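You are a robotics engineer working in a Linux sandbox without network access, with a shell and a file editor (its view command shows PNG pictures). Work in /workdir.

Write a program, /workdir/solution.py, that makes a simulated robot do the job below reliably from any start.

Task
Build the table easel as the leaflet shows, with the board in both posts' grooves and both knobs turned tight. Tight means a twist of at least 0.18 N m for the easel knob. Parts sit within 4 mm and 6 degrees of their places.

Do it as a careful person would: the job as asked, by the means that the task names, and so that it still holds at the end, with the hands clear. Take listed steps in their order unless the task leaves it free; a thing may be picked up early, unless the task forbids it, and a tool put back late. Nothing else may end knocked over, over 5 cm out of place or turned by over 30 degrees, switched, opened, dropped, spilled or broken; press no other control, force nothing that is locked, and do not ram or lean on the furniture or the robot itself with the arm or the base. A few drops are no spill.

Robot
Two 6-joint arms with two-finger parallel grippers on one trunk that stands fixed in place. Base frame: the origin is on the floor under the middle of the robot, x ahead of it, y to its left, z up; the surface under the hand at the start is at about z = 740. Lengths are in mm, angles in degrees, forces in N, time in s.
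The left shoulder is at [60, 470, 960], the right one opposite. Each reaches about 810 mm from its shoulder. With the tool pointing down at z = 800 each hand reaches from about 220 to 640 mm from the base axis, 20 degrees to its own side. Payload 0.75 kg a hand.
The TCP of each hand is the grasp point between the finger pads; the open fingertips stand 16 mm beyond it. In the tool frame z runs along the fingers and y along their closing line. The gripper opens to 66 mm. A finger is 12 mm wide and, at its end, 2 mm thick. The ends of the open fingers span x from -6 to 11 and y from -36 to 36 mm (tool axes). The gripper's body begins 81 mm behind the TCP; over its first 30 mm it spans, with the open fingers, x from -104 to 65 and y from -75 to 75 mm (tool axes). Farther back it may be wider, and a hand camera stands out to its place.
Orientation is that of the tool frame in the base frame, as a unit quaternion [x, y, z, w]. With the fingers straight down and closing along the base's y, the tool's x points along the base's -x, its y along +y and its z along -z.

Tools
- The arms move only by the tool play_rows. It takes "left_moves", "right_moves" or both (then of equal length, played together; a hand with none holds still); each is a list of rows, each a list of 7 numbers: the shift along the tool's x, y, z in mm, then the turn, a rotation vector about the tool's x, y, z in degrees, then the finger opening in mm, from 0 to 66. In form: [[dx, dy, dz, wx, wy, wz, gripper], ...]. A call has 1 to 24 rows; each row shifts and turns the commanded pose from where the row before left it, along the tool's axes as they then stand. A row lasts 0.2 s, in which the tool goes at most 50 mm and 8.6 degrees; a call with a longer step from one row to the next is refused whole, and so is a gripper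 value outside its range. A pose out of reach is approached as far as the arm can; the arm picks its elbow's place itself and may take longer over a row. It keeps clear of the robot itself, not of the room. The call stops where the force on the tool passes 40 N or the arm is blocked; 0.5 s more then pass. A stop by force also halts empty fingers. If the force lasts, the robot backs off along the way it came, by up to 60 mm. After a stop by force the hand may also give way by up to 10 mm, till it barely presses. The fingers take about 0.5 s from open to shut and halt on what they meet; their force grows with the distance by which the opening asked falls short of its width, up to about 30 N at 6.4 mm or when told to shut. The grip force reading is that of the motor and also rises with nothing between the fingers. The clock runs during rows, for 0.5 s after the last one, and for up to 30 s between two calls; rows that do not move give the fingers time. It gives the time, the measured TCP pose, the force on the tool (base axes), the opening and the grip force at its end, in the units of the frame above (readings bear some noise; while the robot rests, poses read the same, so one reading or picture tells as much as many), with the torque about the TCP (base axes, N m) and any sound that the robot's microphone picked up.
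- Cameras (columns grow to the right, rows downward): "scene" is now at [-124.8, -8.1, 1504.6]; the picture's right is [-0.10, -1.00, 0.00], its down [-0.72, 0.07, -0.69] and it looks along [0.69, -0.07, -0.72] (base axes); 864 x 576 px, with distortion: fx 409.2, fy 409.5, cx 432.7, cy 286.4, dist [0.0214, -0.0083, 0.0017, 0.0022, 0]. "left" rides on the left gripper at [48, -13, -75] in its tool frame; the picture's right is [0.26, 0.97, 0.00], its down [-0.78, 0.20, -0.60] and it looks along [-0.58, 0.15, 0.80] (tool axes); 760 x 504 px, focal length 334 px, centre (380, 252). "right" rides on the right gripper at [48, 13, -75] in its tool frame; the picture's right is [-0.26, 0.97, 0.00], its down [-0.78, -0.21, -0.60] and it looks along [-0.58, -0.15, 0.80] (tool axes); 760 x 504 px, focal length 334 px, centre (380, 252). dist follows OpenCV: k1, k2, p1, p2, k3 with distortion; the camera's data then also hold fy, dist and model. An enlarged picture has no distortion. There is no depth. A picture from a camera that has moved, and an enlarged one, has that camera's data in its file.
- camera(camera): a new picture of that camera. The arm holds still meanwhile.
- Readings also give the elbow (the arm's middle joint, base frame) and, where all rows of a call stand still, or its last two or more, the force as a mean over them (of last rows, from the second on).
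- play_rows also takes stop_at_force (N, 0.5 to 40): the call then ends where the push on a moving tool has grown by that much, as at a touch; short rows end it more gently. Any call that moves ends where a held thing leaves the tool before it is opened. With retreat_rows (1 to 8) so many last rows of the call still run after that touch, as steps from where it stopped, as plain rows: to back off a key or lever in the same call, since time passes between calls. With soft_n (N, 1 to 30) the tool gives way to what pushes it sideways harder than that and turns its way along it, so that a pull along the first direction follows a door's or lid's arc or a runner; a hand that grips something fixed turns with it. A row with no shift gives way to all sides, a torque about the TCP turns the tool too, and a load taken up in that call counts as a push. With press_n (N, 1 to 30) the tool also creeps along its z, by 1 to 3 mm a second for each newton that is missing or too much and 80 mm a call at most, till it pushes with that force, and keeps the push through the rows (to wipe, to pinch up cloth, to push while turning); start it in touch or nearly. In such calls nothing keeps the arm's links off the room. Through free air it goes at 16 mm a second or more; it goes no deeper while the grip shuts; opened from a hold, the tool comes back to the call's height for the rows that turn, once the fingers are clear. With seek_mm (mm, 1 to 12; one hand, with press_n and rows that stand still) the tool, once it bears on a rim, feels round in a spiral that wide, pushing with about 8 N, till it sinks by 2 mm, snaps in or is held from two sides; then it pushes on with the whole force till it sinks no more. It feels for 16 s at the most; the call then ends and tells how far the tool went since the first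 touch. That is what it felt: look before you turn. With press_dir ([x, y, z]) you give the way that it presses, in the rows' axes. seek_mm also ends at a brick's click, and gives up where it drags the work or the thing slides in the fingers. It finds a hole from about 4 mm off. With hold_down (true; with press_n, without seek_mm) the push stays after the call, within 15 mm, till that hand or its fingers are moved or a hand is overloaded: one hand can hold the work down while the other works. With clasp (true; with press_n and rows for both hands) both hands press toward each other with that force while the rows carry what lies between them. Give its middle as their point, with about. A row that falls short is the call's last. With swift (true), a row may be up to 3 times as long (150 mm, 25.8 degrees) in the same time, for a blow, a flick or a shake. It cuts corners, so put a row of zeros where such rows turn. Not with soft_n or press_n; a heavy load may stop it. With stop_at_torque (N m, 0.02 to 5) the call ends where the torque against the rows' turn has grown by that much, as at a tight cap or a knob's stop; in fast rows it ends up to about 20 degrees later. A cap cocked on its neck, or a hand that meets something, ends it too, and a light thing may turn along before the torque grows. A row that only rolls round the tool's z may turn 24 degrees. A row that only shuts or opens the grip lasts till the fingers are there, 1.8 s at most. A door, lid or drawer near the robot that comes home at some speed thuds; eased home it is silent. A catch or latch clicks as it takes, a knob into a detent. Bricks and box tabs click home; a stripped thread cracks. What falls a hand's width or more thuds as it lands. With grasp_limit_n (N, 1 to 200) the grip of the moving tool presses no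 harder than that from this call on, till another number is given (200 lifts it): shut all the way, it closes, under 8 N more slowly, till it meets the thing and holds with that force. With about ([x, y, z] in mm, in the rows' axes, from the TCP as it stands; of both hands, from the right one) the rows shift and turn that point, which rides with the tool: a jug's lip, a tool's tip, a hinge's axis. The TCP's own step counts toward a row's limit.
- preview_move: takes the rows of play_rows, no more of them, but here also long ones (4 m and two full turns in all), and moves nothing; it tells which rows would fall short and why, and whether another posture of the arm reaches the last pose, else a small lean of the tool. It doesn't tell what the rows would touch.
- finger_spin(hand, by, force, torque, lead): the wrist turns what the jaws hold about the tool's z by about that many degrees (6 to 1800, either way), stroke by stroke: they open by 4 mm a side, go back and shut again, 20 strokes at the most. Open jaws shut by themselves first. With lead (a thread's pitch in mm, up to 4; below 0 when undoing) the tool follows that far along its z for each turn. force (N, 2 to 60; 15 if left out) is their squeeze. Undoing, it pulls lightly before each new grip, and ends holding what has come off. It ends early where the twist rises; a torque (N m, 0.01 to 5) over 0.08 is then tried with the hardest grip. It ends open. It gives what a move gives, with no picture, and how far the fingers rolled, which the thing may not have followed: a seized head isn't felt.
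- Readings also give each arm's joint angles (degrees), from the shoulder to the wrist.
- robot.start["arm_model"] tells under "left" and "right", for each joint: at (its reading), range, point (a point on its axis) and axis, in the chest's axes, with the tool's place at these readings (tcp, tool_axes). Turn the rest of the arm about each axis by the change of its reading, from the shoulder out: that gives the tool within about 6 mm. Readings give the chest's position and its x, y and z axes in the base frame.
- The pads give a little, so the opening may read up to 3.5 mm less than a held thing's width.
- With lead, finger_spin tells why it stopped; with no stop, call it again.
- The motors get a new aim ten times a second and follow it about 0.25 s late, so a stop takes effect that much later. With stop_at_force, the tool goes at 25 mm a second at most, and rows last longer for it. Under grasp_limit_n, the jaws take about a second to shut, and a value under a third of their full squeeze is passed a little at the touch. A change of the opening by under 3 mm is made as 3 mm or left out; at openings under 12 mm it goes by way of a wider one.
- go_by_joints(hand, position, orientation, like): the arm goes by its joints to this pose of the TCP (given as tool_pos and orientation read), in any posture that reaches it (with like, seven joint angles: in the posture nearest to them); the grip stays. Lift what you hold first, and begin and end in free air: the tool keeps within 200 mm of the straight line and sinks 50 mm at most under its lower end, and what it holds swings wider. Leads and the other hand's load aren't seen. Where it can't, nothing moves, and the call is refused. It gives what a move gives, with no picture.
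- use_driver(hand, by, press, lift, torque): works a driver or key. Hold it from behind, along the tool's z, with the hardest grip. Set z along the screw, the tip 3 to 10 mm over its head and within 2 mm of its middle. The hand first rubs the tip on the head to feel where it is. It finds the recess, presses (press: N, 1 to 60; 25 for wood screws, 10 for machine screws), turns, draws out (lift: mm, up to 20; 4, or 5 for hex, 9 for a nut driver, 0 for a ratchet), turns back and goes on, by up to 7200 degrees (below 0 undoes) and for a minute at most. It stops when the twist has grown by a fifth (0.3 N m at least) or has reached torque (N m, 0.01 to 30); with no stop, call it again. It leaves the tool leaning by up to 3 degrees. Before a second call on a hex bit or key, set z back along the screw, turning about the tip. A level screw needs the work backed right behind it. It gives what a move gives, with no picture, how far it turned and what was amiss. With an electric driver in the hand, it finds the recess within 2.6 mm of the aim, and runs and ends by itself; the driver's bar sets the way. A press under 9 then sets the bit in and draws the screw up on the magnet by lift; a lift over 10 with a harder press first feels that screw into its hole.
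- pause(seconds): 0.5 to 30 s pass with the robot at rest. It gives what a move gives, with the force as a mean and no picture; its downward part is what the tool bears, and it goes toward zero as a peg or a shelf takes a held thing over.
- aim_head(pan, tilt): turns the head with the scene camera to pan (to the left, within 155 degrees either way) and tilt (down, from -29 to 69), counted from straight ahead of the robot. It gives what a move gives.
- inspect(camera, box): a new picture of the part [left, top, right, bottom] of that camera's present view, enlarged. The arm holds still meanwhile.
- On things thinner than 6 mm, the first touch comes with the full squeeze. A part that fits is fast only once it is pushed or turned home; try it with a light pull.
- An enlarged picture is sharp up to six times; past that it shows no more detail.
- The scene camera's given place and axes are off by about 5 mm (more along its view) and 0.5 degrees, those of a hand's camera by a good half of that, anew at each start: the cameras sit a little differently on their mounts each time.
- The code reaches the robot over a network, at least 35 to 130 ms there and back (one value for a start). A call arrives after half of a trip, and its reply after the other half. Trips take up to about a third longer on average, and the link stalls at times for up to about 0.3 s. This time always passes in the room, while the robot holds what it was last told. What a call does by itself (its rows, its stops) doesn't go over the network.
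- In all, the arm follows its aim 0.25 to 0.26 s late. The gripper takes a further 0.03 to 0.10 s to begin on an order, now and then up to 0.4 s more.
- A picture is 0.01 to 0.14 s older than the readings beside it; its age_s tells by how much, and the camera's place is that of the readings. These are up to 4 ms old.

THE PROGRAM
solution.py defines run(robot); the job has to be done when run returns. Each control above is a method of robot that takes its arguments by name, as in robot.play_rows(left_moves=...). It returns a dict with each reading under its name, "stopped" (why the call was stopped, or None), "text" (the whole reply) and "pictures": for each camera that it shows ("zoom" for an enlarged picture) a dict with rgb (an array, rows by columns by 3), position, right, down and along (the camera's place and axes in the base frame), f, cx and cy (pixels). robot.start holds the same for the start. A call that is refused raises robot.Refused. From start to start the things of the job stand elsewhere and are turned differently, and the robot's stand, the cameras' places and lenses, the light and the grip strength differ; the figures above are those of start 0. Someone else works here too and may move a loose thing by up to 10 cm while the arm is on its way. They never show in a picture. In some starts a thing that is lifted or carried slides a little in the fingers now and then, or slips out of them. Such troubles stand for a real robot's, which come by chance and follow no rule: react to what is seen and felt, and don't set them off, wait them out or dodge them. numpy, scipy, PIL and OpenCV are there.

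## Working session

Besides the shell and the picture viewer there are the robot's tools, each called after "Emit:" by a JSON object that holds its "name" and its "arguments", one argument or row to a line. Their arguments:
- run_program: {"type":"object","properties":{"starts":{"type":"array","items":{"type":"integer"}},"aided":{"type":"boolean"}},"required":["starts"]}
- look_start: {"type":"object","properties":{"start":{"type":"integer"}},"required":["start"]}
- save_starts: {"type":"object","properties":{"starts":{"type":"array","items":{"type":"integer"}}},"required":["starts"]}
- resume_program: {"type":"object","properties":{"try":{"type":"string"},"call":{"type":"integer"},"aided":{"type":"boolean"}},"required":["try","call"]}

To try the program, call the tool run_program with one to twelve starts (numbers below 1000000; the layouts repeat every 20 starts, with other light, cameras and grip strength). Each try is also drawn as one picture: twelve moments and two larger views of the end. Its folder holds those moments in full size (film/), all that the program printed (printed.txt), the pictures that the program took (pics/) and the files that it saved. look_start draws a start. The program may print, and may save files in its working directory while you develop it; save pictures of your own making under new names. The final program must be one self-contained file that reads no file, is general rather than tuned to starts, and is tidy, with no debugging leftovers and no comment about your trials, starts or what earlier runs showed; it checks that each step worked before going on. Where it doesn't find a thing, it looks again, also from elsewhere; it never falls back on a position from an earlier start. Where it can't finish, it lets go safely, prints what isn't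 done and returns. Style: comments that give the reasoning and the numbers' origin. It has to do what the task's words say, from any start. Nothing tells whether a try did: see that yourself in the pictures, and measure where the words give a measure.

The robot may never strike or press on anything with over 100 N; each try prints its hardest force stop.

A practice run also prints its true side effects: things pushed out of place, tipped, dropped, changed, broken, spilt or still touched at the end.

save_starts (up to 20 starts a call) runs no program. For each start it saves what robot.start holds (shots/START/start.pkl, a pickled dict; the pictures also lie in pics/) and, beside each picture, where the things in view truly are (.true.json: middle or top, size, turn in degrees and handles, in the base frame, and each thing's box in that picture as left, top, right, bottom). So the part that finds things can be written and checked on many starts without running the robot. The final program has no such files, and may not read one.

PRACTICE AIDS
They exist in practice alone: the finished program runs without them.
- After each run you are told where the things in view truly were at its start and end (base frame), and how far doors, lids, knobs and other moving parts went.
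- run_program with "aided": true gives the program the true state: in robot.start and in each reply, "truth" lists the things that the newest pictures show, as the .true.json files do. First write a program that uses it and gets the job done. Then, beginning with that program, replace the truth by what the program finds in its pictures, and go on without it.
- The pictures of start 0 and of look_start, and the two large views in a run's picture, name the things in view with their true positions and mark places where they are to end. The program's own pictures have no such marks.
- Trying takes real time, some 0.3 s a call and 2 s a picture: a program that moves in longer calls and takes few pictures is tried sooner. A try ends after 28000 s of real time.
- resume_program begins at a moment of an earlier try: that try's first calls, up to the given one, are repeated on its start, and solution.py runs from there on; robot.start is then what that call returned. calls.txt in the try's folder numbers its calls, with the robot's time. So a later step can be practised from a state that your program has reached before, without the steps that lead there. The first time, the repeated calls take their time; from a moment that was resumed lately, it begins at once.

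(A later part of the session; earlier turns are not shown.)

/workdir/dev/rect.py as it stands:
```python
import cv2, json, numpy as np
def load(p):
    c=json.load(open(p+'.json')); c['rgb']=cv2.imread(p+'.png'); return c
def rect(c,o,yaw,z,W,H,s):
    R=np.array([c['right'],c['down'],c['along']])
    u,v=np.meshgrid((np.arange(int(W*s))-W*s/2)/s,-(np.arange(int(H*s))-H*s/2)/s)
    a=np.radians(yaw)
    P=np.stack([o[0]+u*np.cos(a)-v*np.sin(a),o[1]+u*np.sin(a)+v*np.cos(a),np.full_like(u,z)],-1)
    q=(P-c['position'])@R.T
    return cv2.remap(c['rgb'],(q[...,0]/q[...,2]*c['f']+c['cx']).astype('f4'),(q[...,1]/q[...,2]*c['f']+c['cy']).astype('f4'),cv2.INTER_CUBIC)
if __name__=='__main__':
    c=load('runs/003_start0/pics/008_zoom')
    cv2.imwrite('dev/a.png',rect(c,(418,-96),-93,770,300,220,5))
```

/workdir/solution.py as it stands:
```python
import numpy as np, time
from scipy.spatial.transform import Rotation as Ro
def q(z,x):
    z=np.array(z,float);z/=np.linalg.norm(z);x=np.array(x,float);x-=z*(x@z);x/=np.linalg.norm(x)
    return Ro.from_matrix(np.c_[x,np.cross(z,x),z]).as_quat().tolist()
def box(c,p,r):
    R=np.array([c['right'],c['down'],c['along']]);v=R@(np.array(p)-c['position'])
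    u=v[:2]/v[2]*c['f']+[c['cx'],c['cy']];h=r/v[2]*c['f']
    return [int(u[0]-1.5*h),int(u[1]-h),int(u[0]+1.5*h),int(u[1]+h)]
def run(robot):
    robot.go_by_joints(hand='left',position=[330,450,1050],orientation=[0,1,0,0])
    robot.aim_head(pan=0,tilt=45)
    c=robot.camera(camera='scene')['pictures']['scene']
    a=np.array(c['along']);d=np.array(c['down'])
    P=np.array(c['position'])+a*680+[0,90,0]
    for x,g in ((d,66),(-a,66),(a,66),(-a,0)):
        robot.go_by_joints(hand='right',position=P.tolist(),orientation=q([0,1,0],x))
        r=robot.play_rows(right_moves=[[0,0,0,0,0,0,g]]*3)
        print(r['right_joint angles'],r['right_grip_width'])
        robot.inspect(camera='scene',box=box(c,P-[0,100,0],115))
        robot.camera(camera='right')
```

Emit:
{"name": "run_program", "arguments": {
  "starts": [7]
}}

```text
start 7: the program ran to its end; ended at 24 s after 19 calls; force stops 0; side effects: none; picture: runs/005_start7/film.png
truly, at the start (base frame, mm): easel base middle [405.0, -83.0, 755.0], turned -4.0 degrees; roll fork middle [324.0, 222.0, 750.0], turned -81.0 degrees; grooved post middle [433.0, -262.0, 755.0], turned -59.0 degrees; water cup middle [309.0, 354.0, 771.0], turned -85.0 degrees; roll fork middle [329.0, 154.0, 750.0], turned -88.0 degrees; grooved post middle [432.0, -315.0, 755.0], turned -59.0 degrees; water cup middle [315.0, 282.0, 771.0], turned -85.0 degrees; easel board middle [472.0, 266.0, 758.0], turned -85.0 degrees; easel rail middle [429.0, -373.0, 750.0], turned -2.0 degrees; paper roll middle [421.0, -451.0, 767.0], turned -2.0 degrees; easel knob middle [279.0, -291.0, 754.0], turned 88.0 degrees; easel knob middle [268.0, -424.0, 754.0], turned -77.0 degrees; easel tray middle [412.0,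 261.0, 748.0], turned -85.0 degrees; easel tray middle [399.0, -364.0, 752.0], turned -92.0 degrees; leaflet middle [703.0, -104.0, 873.0], turned -90.0 degrees
truly, at the end (base frame, mm): easel base middle [405.0, -83.0, 755.0], turned -4.0 degrees; roll fork middle [324.0, 222.0, 750.0], turned -81.0 degrees; grooved post middle [433.0, -262.0, 755.0], turned -59.0 degrees; water cup middle [309.0, 354.0, 771.0], turned -85.0 degrees; roll fork middle [329.0, 154.0, 750.0], turned -88.0 degrees; grooved post middle [432.0, -315.0, 755.0], turned -59.0 degrees; water cup middle [315.0, 282.0, 771.0], turned -85.0 degrees; easel board middle [472.0, 266.0, 758.0], turned -85.0 degrees; easel rail middle [429.0, -373.0, 750.0], turned -2.0 degrees; paper roll middle [421.0, -451.0, 767.0], turned -2.0 degrees; easel knob middle [279.0, -291.0, 754.0], turned 88.0 degrees; easel knob middle [268.0, -424.0, 754.0], turned -77.0 degrees; easel tray middle [412.0, 261.0, 748.0], turned -85.0 degrees; leaflet middle [703.0, -104.0, 873.0], turned -90.0 degrees
[50.6, 33.1, 0.0, 88.7, 121.4, 48.8, -88.0] 66.0
[50.6, 33.1, 0.0, 88.9, 121.9, 48.7, 1.1] 66.0
[50.7, 32.9, 0.0, 89.7, -58.3, -48.2, 1.8] 66.0
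[50.6, 33.1, 0.0, 89.0, 122.0, 48.5, 1.4] 0.0
```

```bash
cd /workdir; cat > dev/mont.py <<'EOF'
import sys,cv2,glob,numpy as np
def mont(ims,cols,out,scale=1):
    h=max(i.shape[0] for i in ims);w=max(i.shape[1] for i in ims)
    ims=[cv2.copyMakeBorder(i,0,h-i.shape[0],0,w-i.shape[1],0) for i in ims]
    while len(ims)%cols: ims.append(np.zeros_like(ims[0]))
    m=np.vstack([np.hstack(ims[i:i+cols]) for i in range(0,len(ims),cols)])
    if scale!=1: m=cv2.resize(m,None,fx=scale,fy=scale,interpolation=cv2.INTER_AREA)
    cv2.imwrite(out,m)
if __name__=='__main__':
    cols=int(sys.argv[1]);scale=float(sys.argv[2]);ims=[]
    for f in sys.argv[3:]:
        i=cv2.imread(f); cv2.putText(i,f.split('/')[-1][:-4],(5,22),0,0.8,(0,255,255),2); ims.append(i)
    mont(ims,cols,'/workdir/dev/a.png',scale)
EOF
R=$(ls -d runs/* | tail -1); python3 dev/mont.py 2 1 $R/pics/*zoom.png
```

```text
(no output)
```

View /workdir/dev/a.png

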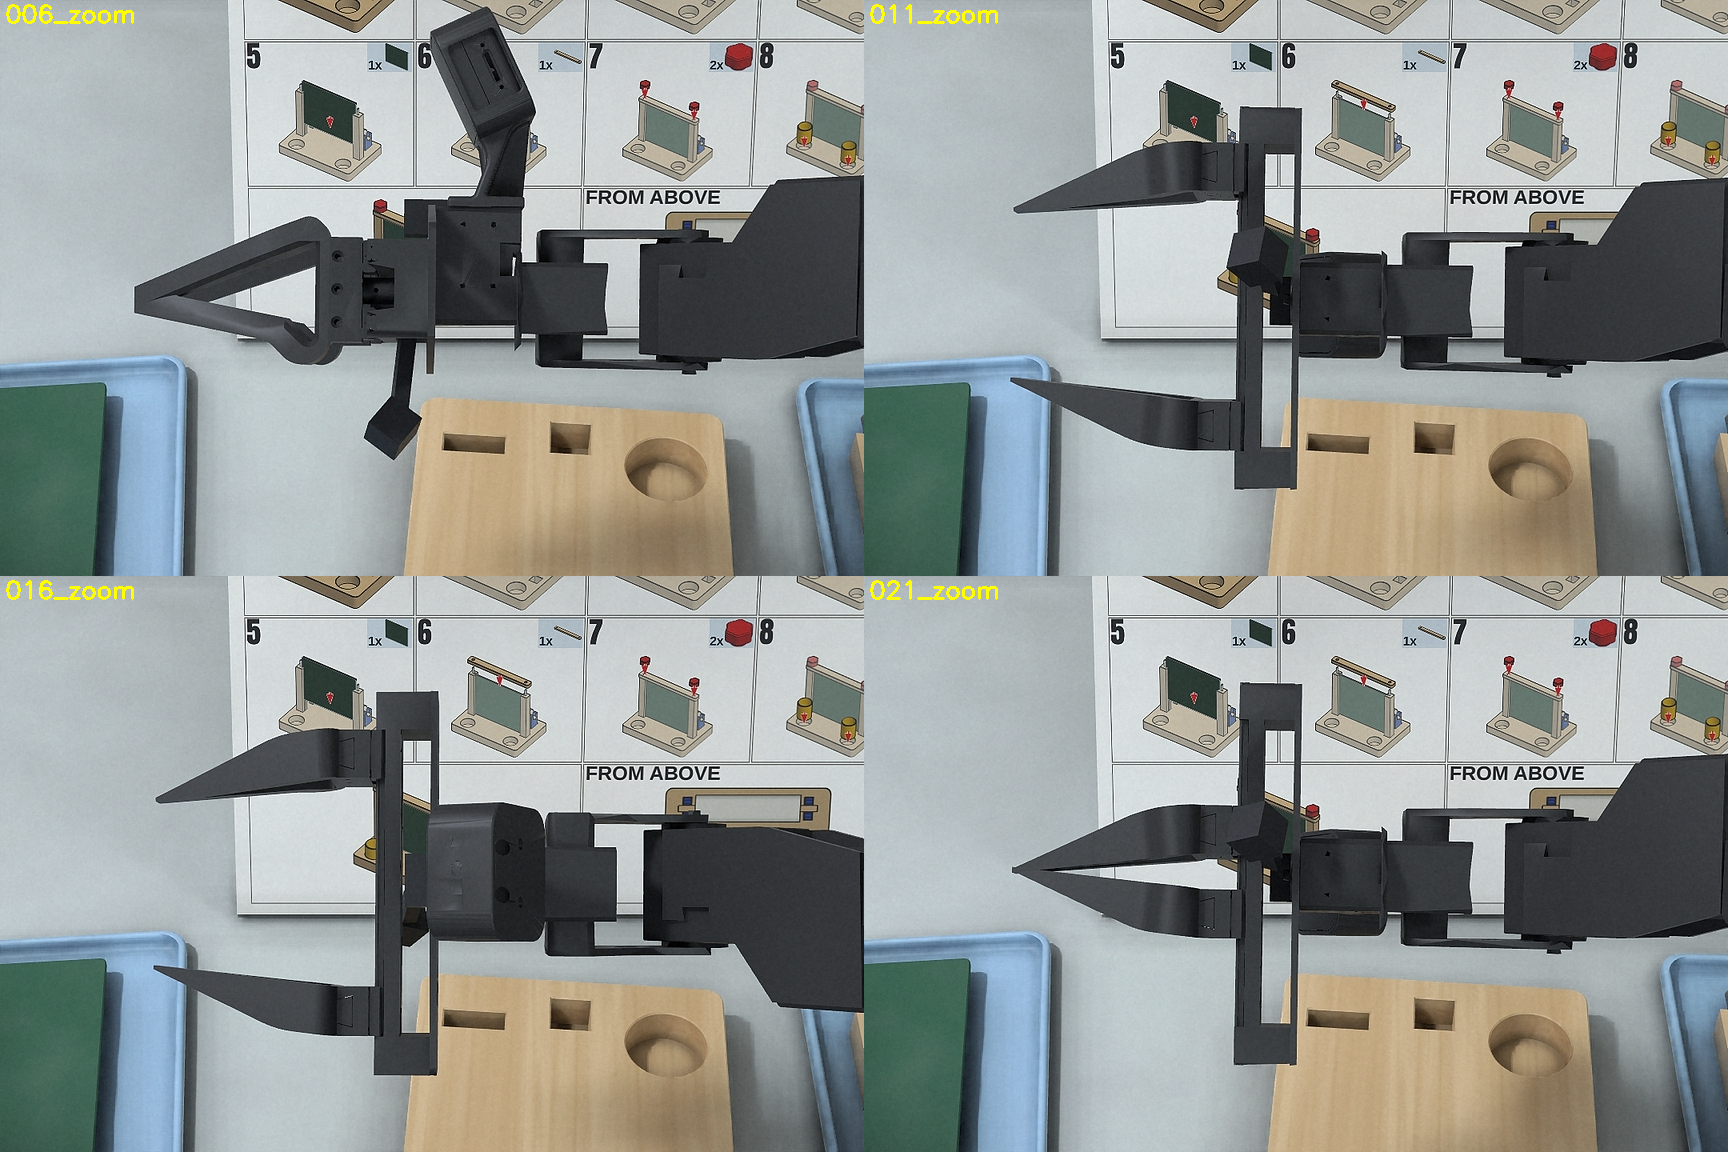

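```bash
cd /workdir; mkdir -p src; cat > src/kin0.py <<'EOF'
import numpy as np, time, pickle
from scipy.spatial.transform import Rotation as Ro
def frame(z,x):
    z=np.array(z,float);z/=np.linalg.norm(z);x=np.array(x,float);x-=z*(x@z);x/=np.linalg.norm(x)
    return np.c_[x,np.cross(z,x),z]
def quat(R): return Ro.from_matrix(R).as_quat().tolist()
def box(c,p,r):
    R=np.array([c['right'],c['down'],c['along']]);v=R@(np.array(p)-c['position'])
    u=v[:2]/v[2]*c['f']+[c['cx'],c['cy']];h=r/v[2]*c['f']
    return [int(max(0,u[0]-1.5*h)),int(max(0,u[1]-h)),int(min(c['rgb'].shape[1],u[0]+1.5*h)),int(min(c['rgb'].shape[0],u[1]+h))]
EOF
cat src/kin0.py > solution.py; cat >> solution.py <<'EOF'
def run(robot):
    def see(h,P,R,targets):
        try: robot.go_by_joints(hand=h,position=list(P),orientation=quat(R))
        except robot.Refused as e: print(e); return
        c=robot.camera(camera=h)['pictures'][h]
        for p,r in targets:
            try: robot.inspect(camera=h,box=box(c,p,r))
            except robot.Refused as e: print(e)
    D=frame([0,0,-1],[-1,0,0])
    see('right',[560,-360,880],D,[([550,-340,760],50)])
    see('right',[380,-360,860],D,[([365,-340,760],50)])
    see('right',[330,-390,830],frame([1,0,-1.2],[-1,0,0]),[])
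    robot.go_by_joints(hand='right',position=[300,-390,950],orientation=quat(D))
    see('right',[330,-200,800],frame([0,-1,-1.2],[0,1,0]),[([309,-349,754],30)])
    robot.go_by_joints(hand='right',position=[300,-390,950],orientation=quat(D))
    see('left',[360,170,860],D,[([345,170,750],55)])
    see('left',[400,160,800],frame([1,0,-1],[-1,0,0]),[([425,225,750],30)])
    robot.go_by_joints(hand='left',position=[330,300,950],orientation=quat(D))
    see('left',[500,370,790],frame([0,-1,-1],[0,1,0]),[([500,300,750],40)])
EOF
```

```text
(no output)
```

Emit:
{"name": "run_program", "arguments": {
  "starts": [0]
}}

```text
start 0: the program ran to its end; ended at 23 s after 23 calls; force stops 0; side effects: none; picture: runs/006_start0/film.png
truly, at the start (base frame, mm): easel base middle [418.0, -96.0, 755.0], turned -93.0 degrees; roll fork middle [348.0, 205.0, 750.0], turned -91.0 degrees; grooved post middle [462.0, -314.0, 755.0], turned -51.0 degrees; water cup middle [355.0, 338.0, 771.0], turned -95.0 degrees; roll fork middle [342.0, 137.0, 750.0], turned -98.0 degrees; grooved post middle [462.0, -368.0, 755.0], turned -51.0 degrees; water cup middle [349.0, 266.0, 771.0], turned -95.0 degrees; easel board middle [501.0, 225.0, 758.0], turned -95.0 degrees; easel rail middle [462.0, -426.0, 750.0], turned 1.0 degrees; paper roll middle [458.0, -504.0, 767.0], turned 1.0 degrees; easel knob middle [309.0, -349.0, 754.0], turned 91.0 degrees; easel knob middle [310.0, -429.0, 754.0], turned 91.0 degrees; easel tray middle [441.0, 230.0, 748.0], turned -95.0 degrees; easel tray middle [432.0, -418.0, 752.0], turned -89.0 degrees; leaflet middle [758.0, -142.0, 873.0], turned -85.0 degrees
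truly, at the end (base frame, mm): easel base middle [418.0, -96.0, 755.0], turned -93.0 degrees; roll fork middle [348.0, 205.0, 750.0], turned -91.0 degrees; grooved post middle [462.0, -314.0, 755.0], turned -51.0 degrees; water cup middle [355.0, 338.0, 771.0], turned -95.0 degrees; roll fork middle [342.0, 137.0, 750.0], turned -98.0 degrees; grooved post middle [462.0, -368.0, 755.0], turned -51.0 degrees; water cup middle [379.0, 271.0, 771.0], turned -94.0 degrees; easel board middle [501.0, 225.0, 758.0], turned -95.0 degrees; easel rail middle [462.0, -426.0, 750.0], turned 1.0 degrees; paper roll middle [458.0, -504.0, 767.0], turned 1.0 degrees; easel knob middle [309.0, -349.0, 754.0], turned 91.0 degrees; easel knob middle [310.0, -429.0, 754.0], turned 91.0 degrees; easel tray middle [441.0, 230.0, 748.0], turned -95.0 degrees; easel tray middle [432.0, -418.0, 752.0], turned -89.0 degrees
```

```bash
cd /workdir; R=$(ls -d runs/* | tail -1); ls $R/pics/*.png | xargs -n1 basename | tr '\n' ' '; python3 dev/mont.py 3 0.75 $(ls $R/pics/*.png | grep -v 000_)
```

```text
000_left.png 000_right.png 000_scene.png 002_right.png 003_zoom.png 005_right.png 006_zoom.png 009_right.png 013_right.png 014_zoom.png 017_left.png 018_zoom.png 021_left.png 022_zoom.png 026_left.png 027_zoom.png 
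```

View /workdir/dev/a.png

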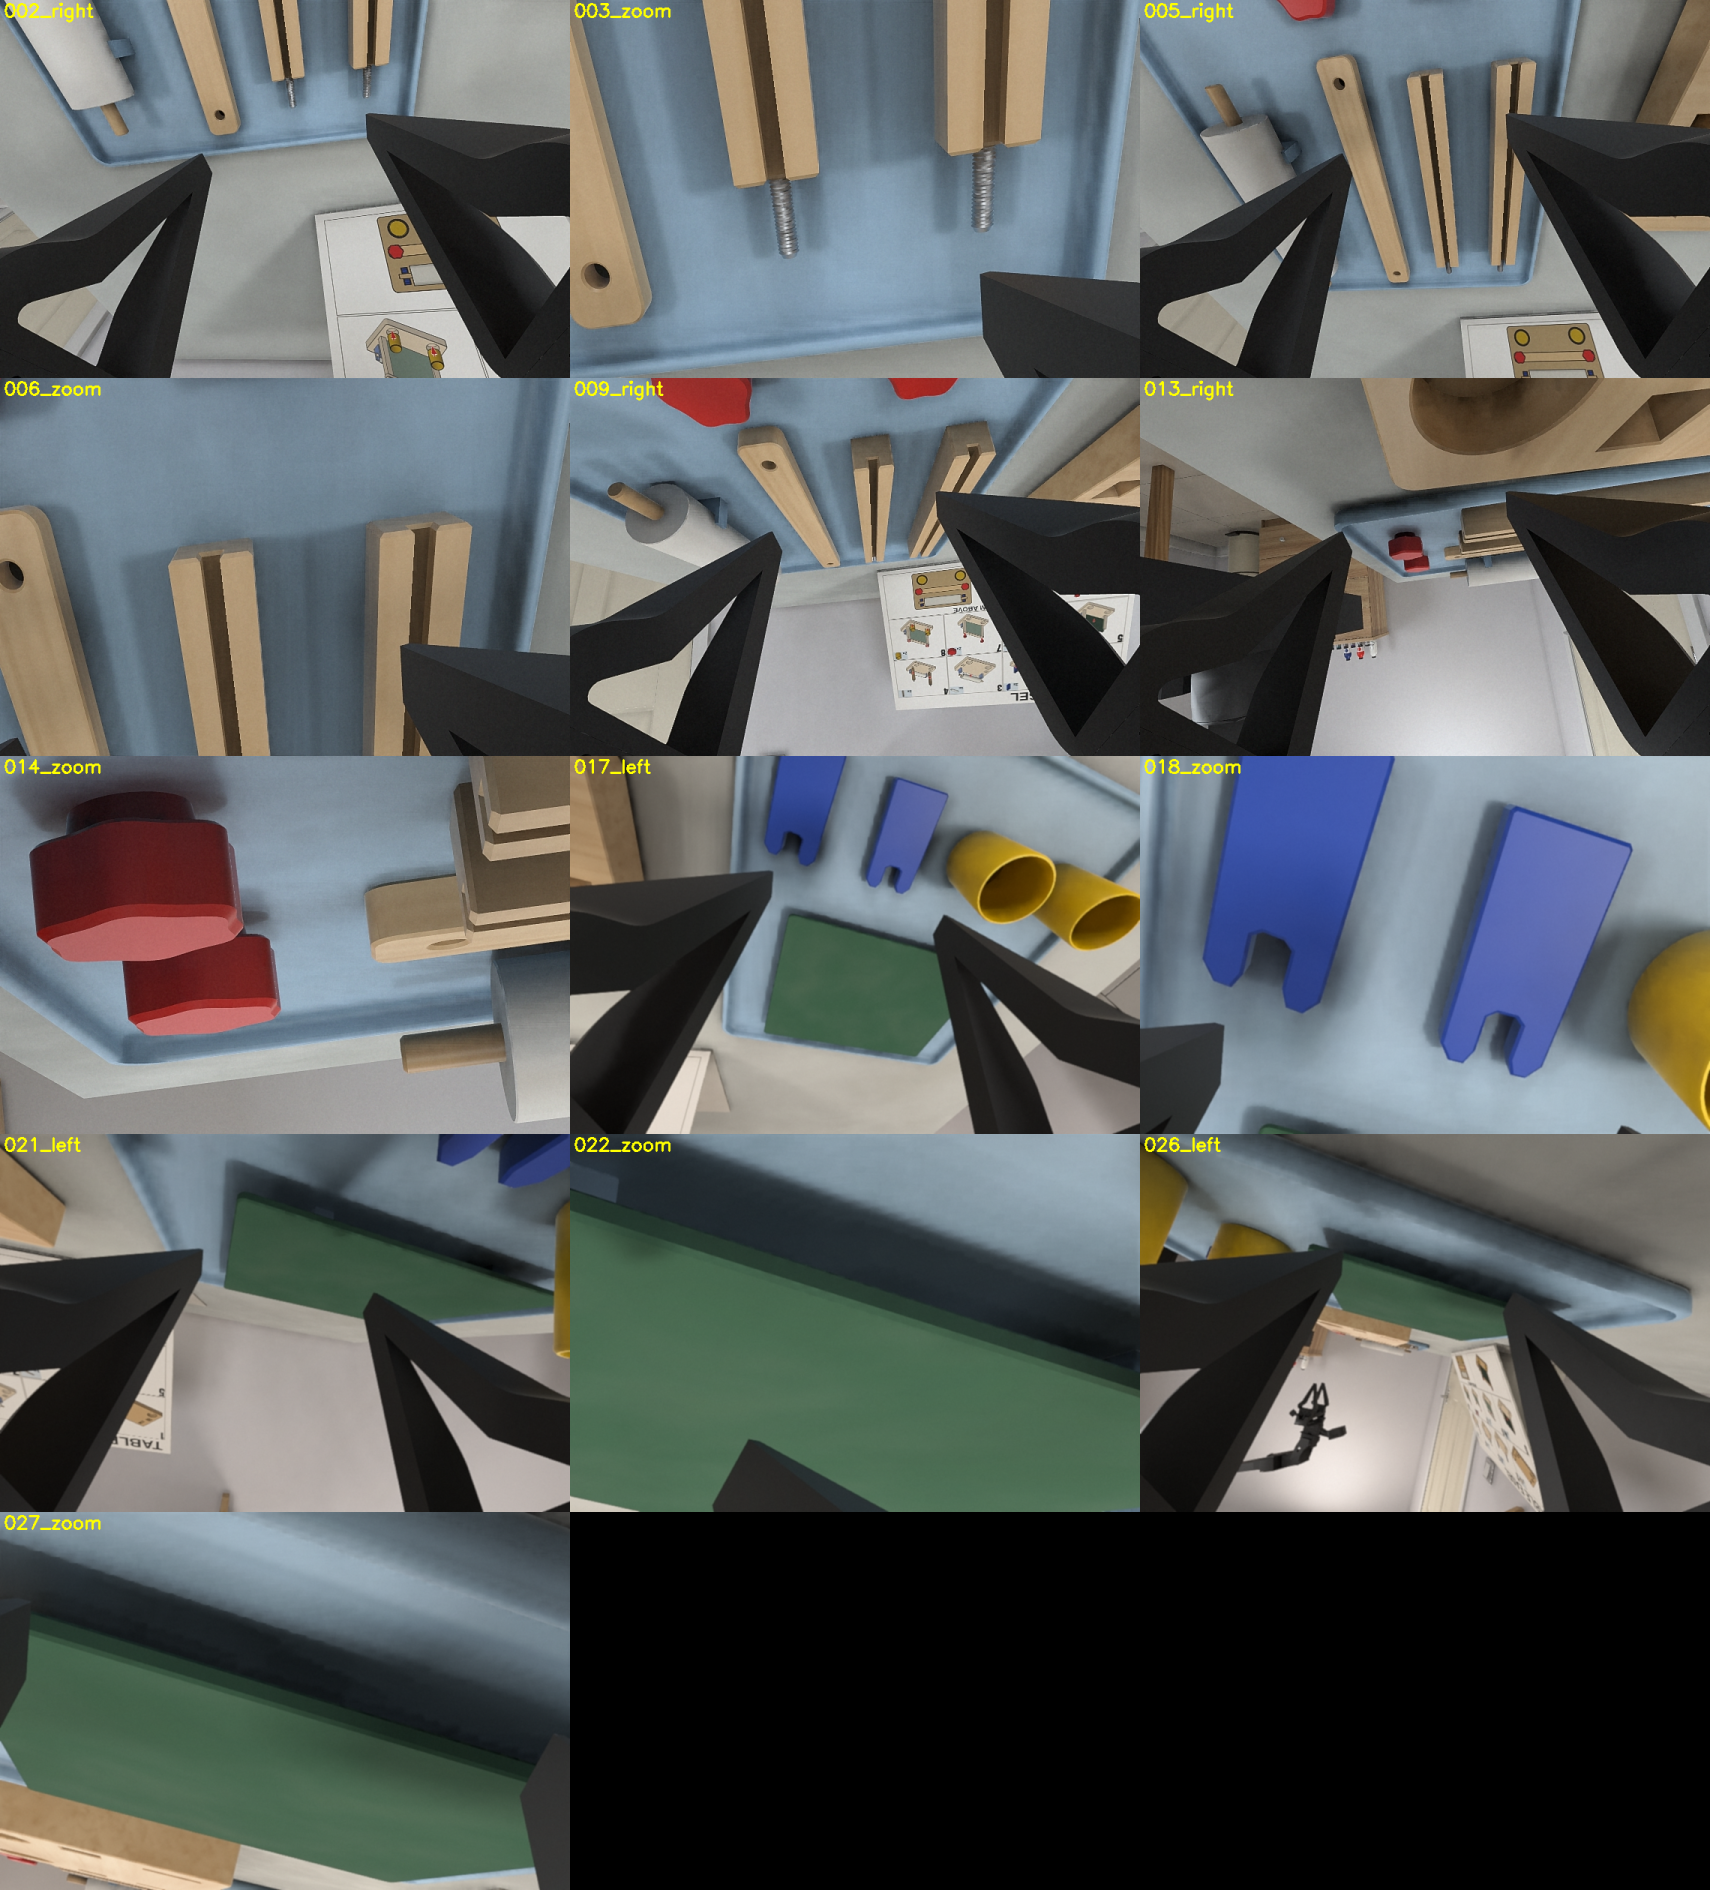

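```bash
cd /workdir; cat > dev/r2.py <<'EOF'
import sys; sys.path.insert(0,'dev')
from rect import *; from mont import mont
def grid(im,s):
    h,w=im.shape[:2]
    for k in range(-300,300,10):
        x=int(w/2+k*s);y=int(h/2-k*s)
        cv2.line(im,(x,0),(x,8),(0,0,255));cv2.line(im,(0,y),(8,y),(0,0,255))
    return im
c=load('runs/003_start0/pics/010_zoom'); d=load('runs/003_start0/pics/009_zoom')
a=[grid(rect(c,(348,205),-91,756,50,90,8),8),grid(rect(d,(309,-349),-90,765,50,90,8),8),grid(rect(d,(560,-426),-89,756,50,90,8),8),grid(rect(d,(545,-314),-89,766,50,90,8),8)]
b=grid(rect(d,(458,-504),1,767,266.6,70,6),6)
A=np.hstack(a); cv2.imwrite('dev/a.png',np.vstack([A[:,:b.shape[1]],b]))
EOF
python3 dev/r2.py
```

```text
(no output)
```

View /workdir/dev/a.png

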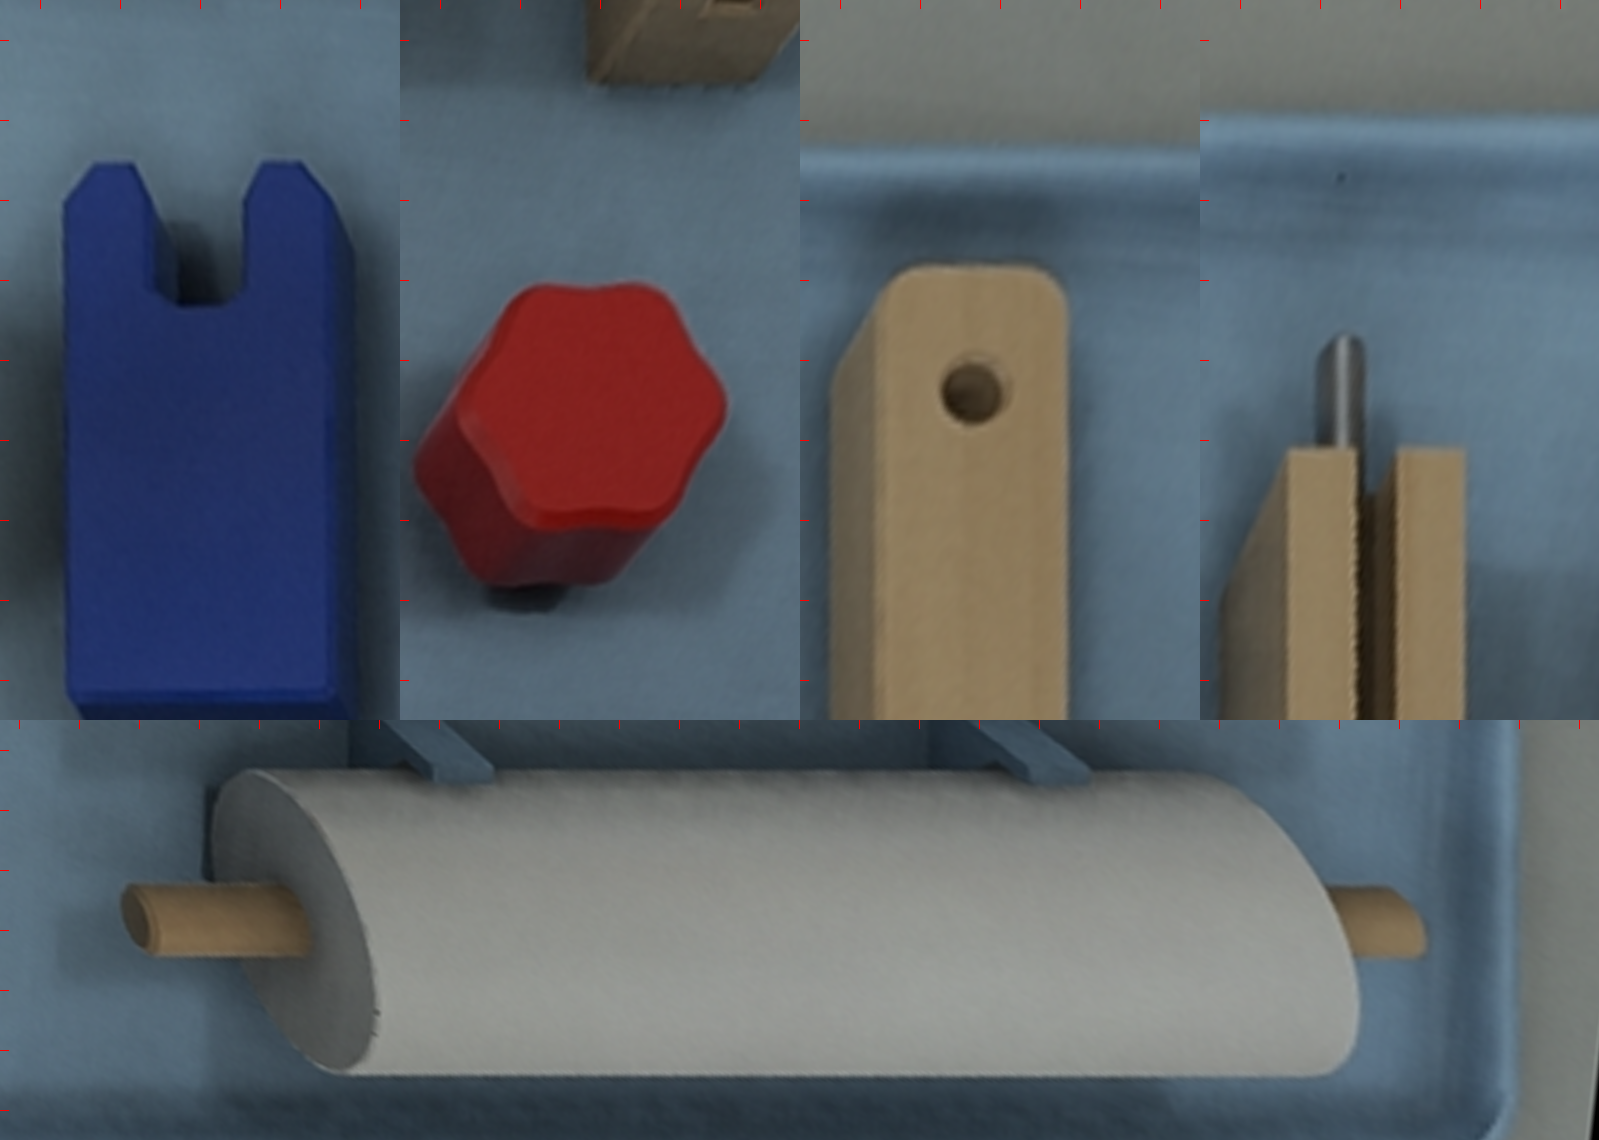

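```bash
cd /workdir; cat > dev/col.py <<'EOF'
import pickle, json, numpy as np, cv2
np.set_printoptions(precision=2,suppress=True,linewidth=200)
def proj(c,P):
    R=np.array([c['right'],c['down'],c['along']]);q=(np.array(P,float)-c['position'])@R.T
    u,_=cv2.projectPoints(q[None],np.zeros(3),np.zeros(3),np.array([[c['f'],0,c['cx']],[0,c.get('fy',c['f']),c['cy']],[0,0,1]]),np.array(c.get('dist',np.zeros(5))))
    return u[0,0]
out={}
for i in range(20):
    d=pickle.load(open(f'shots/{i}/start.pkl','rb')); T=json.load(open(f'shots/{i}/pics/000_scene.true.json'))['things']
    for cam,c in d['pictures'].items():
        for t in T:
            n=t['name'].split()[-1]; P=np.array(t['centre']); P[2]=t['foot_top_z'][1]
            if n=='tray': P[0]-=45 if P[1]>0 else 110;P[2]=744; P[1]-=0 if P[1]>0 else 100
            if n=='cup': P[0]-=21;P[2]=775
            if n=='leaflet': n='table';P=np.array([640,P[1],740])
            if n=='post': continue
            u=np.round(proj(c,P)).astype(int)
            if not(2<u[0]<c['rgb'].shape[1]-2 and 2<u[1]<c['rgb'].shape[0]-2): continue
            p=np.median(c['rgb'][u[1]-1:u[1]+2,u[0]-1:u[0]+2].reshape(-1,3),0).astype(float)
            if p.max()<62: continue
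            l=np.log(p+8); out.setdefault(n,[]).append([l[0]-l[1],l[2]-l[1],l.max()])
for n,v in out.items(): print(n,len(v),*[np.percentile(np.array(v)[:,k],[2,15,50,85,98]) for k in range(3)])
EOF
python3 dev/col.py
```

```text
base 49 [0.12 0.15 0.18 0.2  0.23] [-0.36 -0.32 -0.29 -0.25 -0.22] [5.06 5.14 5.3  5.41 5.49]
fork 81 [-0.39 -0.32 -0.26 -0.15 -0.11] [0.06 0.47 0.61 0.67 0.72] [4.63 4.94 5.06 5.18 5.34]
cup 72 [-0.13 -0.04  0.17  0.21  0.34] [-2.12 -1.63 -1.32 -0.01  0.1 ] [4.62 4.92 5.12 5.37 5.54]
board 39 [-0.44 -0.4  -0.36 -0.34 -0.29] [-0.33 -0.28 -0.25 -0.22 -0.18] [4.44 4.52 4.6  4.74 4.8 ]
rail 26 [-0.14  0.    0.15  0.18  0.21] [-0.32 -0.29 -0.26 -0.02  0.1 ] [4.51 5.06 5.29 5.36 5.51]
roll 29 [-0.1  -0.03  0.01  0.04  0.07] [-0.1  -0.07 -0.03  0.    0.05] [4.27 4.48 5.35 5.44 5.57]
knob 79 [-0.13 -0.1   1.02  1.23  1.33] [-0.16 -0.12 -0.05  0.06  0.11] [4.72 4.85 5.11 5.25 5.41]
tray 79 [-0.22 -0.16 -0.13 -0.08  0.54] [-0.6   0.03  0.07  0.11  0.46] [4.58 4.91 5.1  5.24 5.39]
table 11 [-0.04 -0.03  0.    0.04  0.05] [-0.12 -0.11 -0.06 -0.01  0.01] [5.04 5.06 5.28 5.35 5.44]
```

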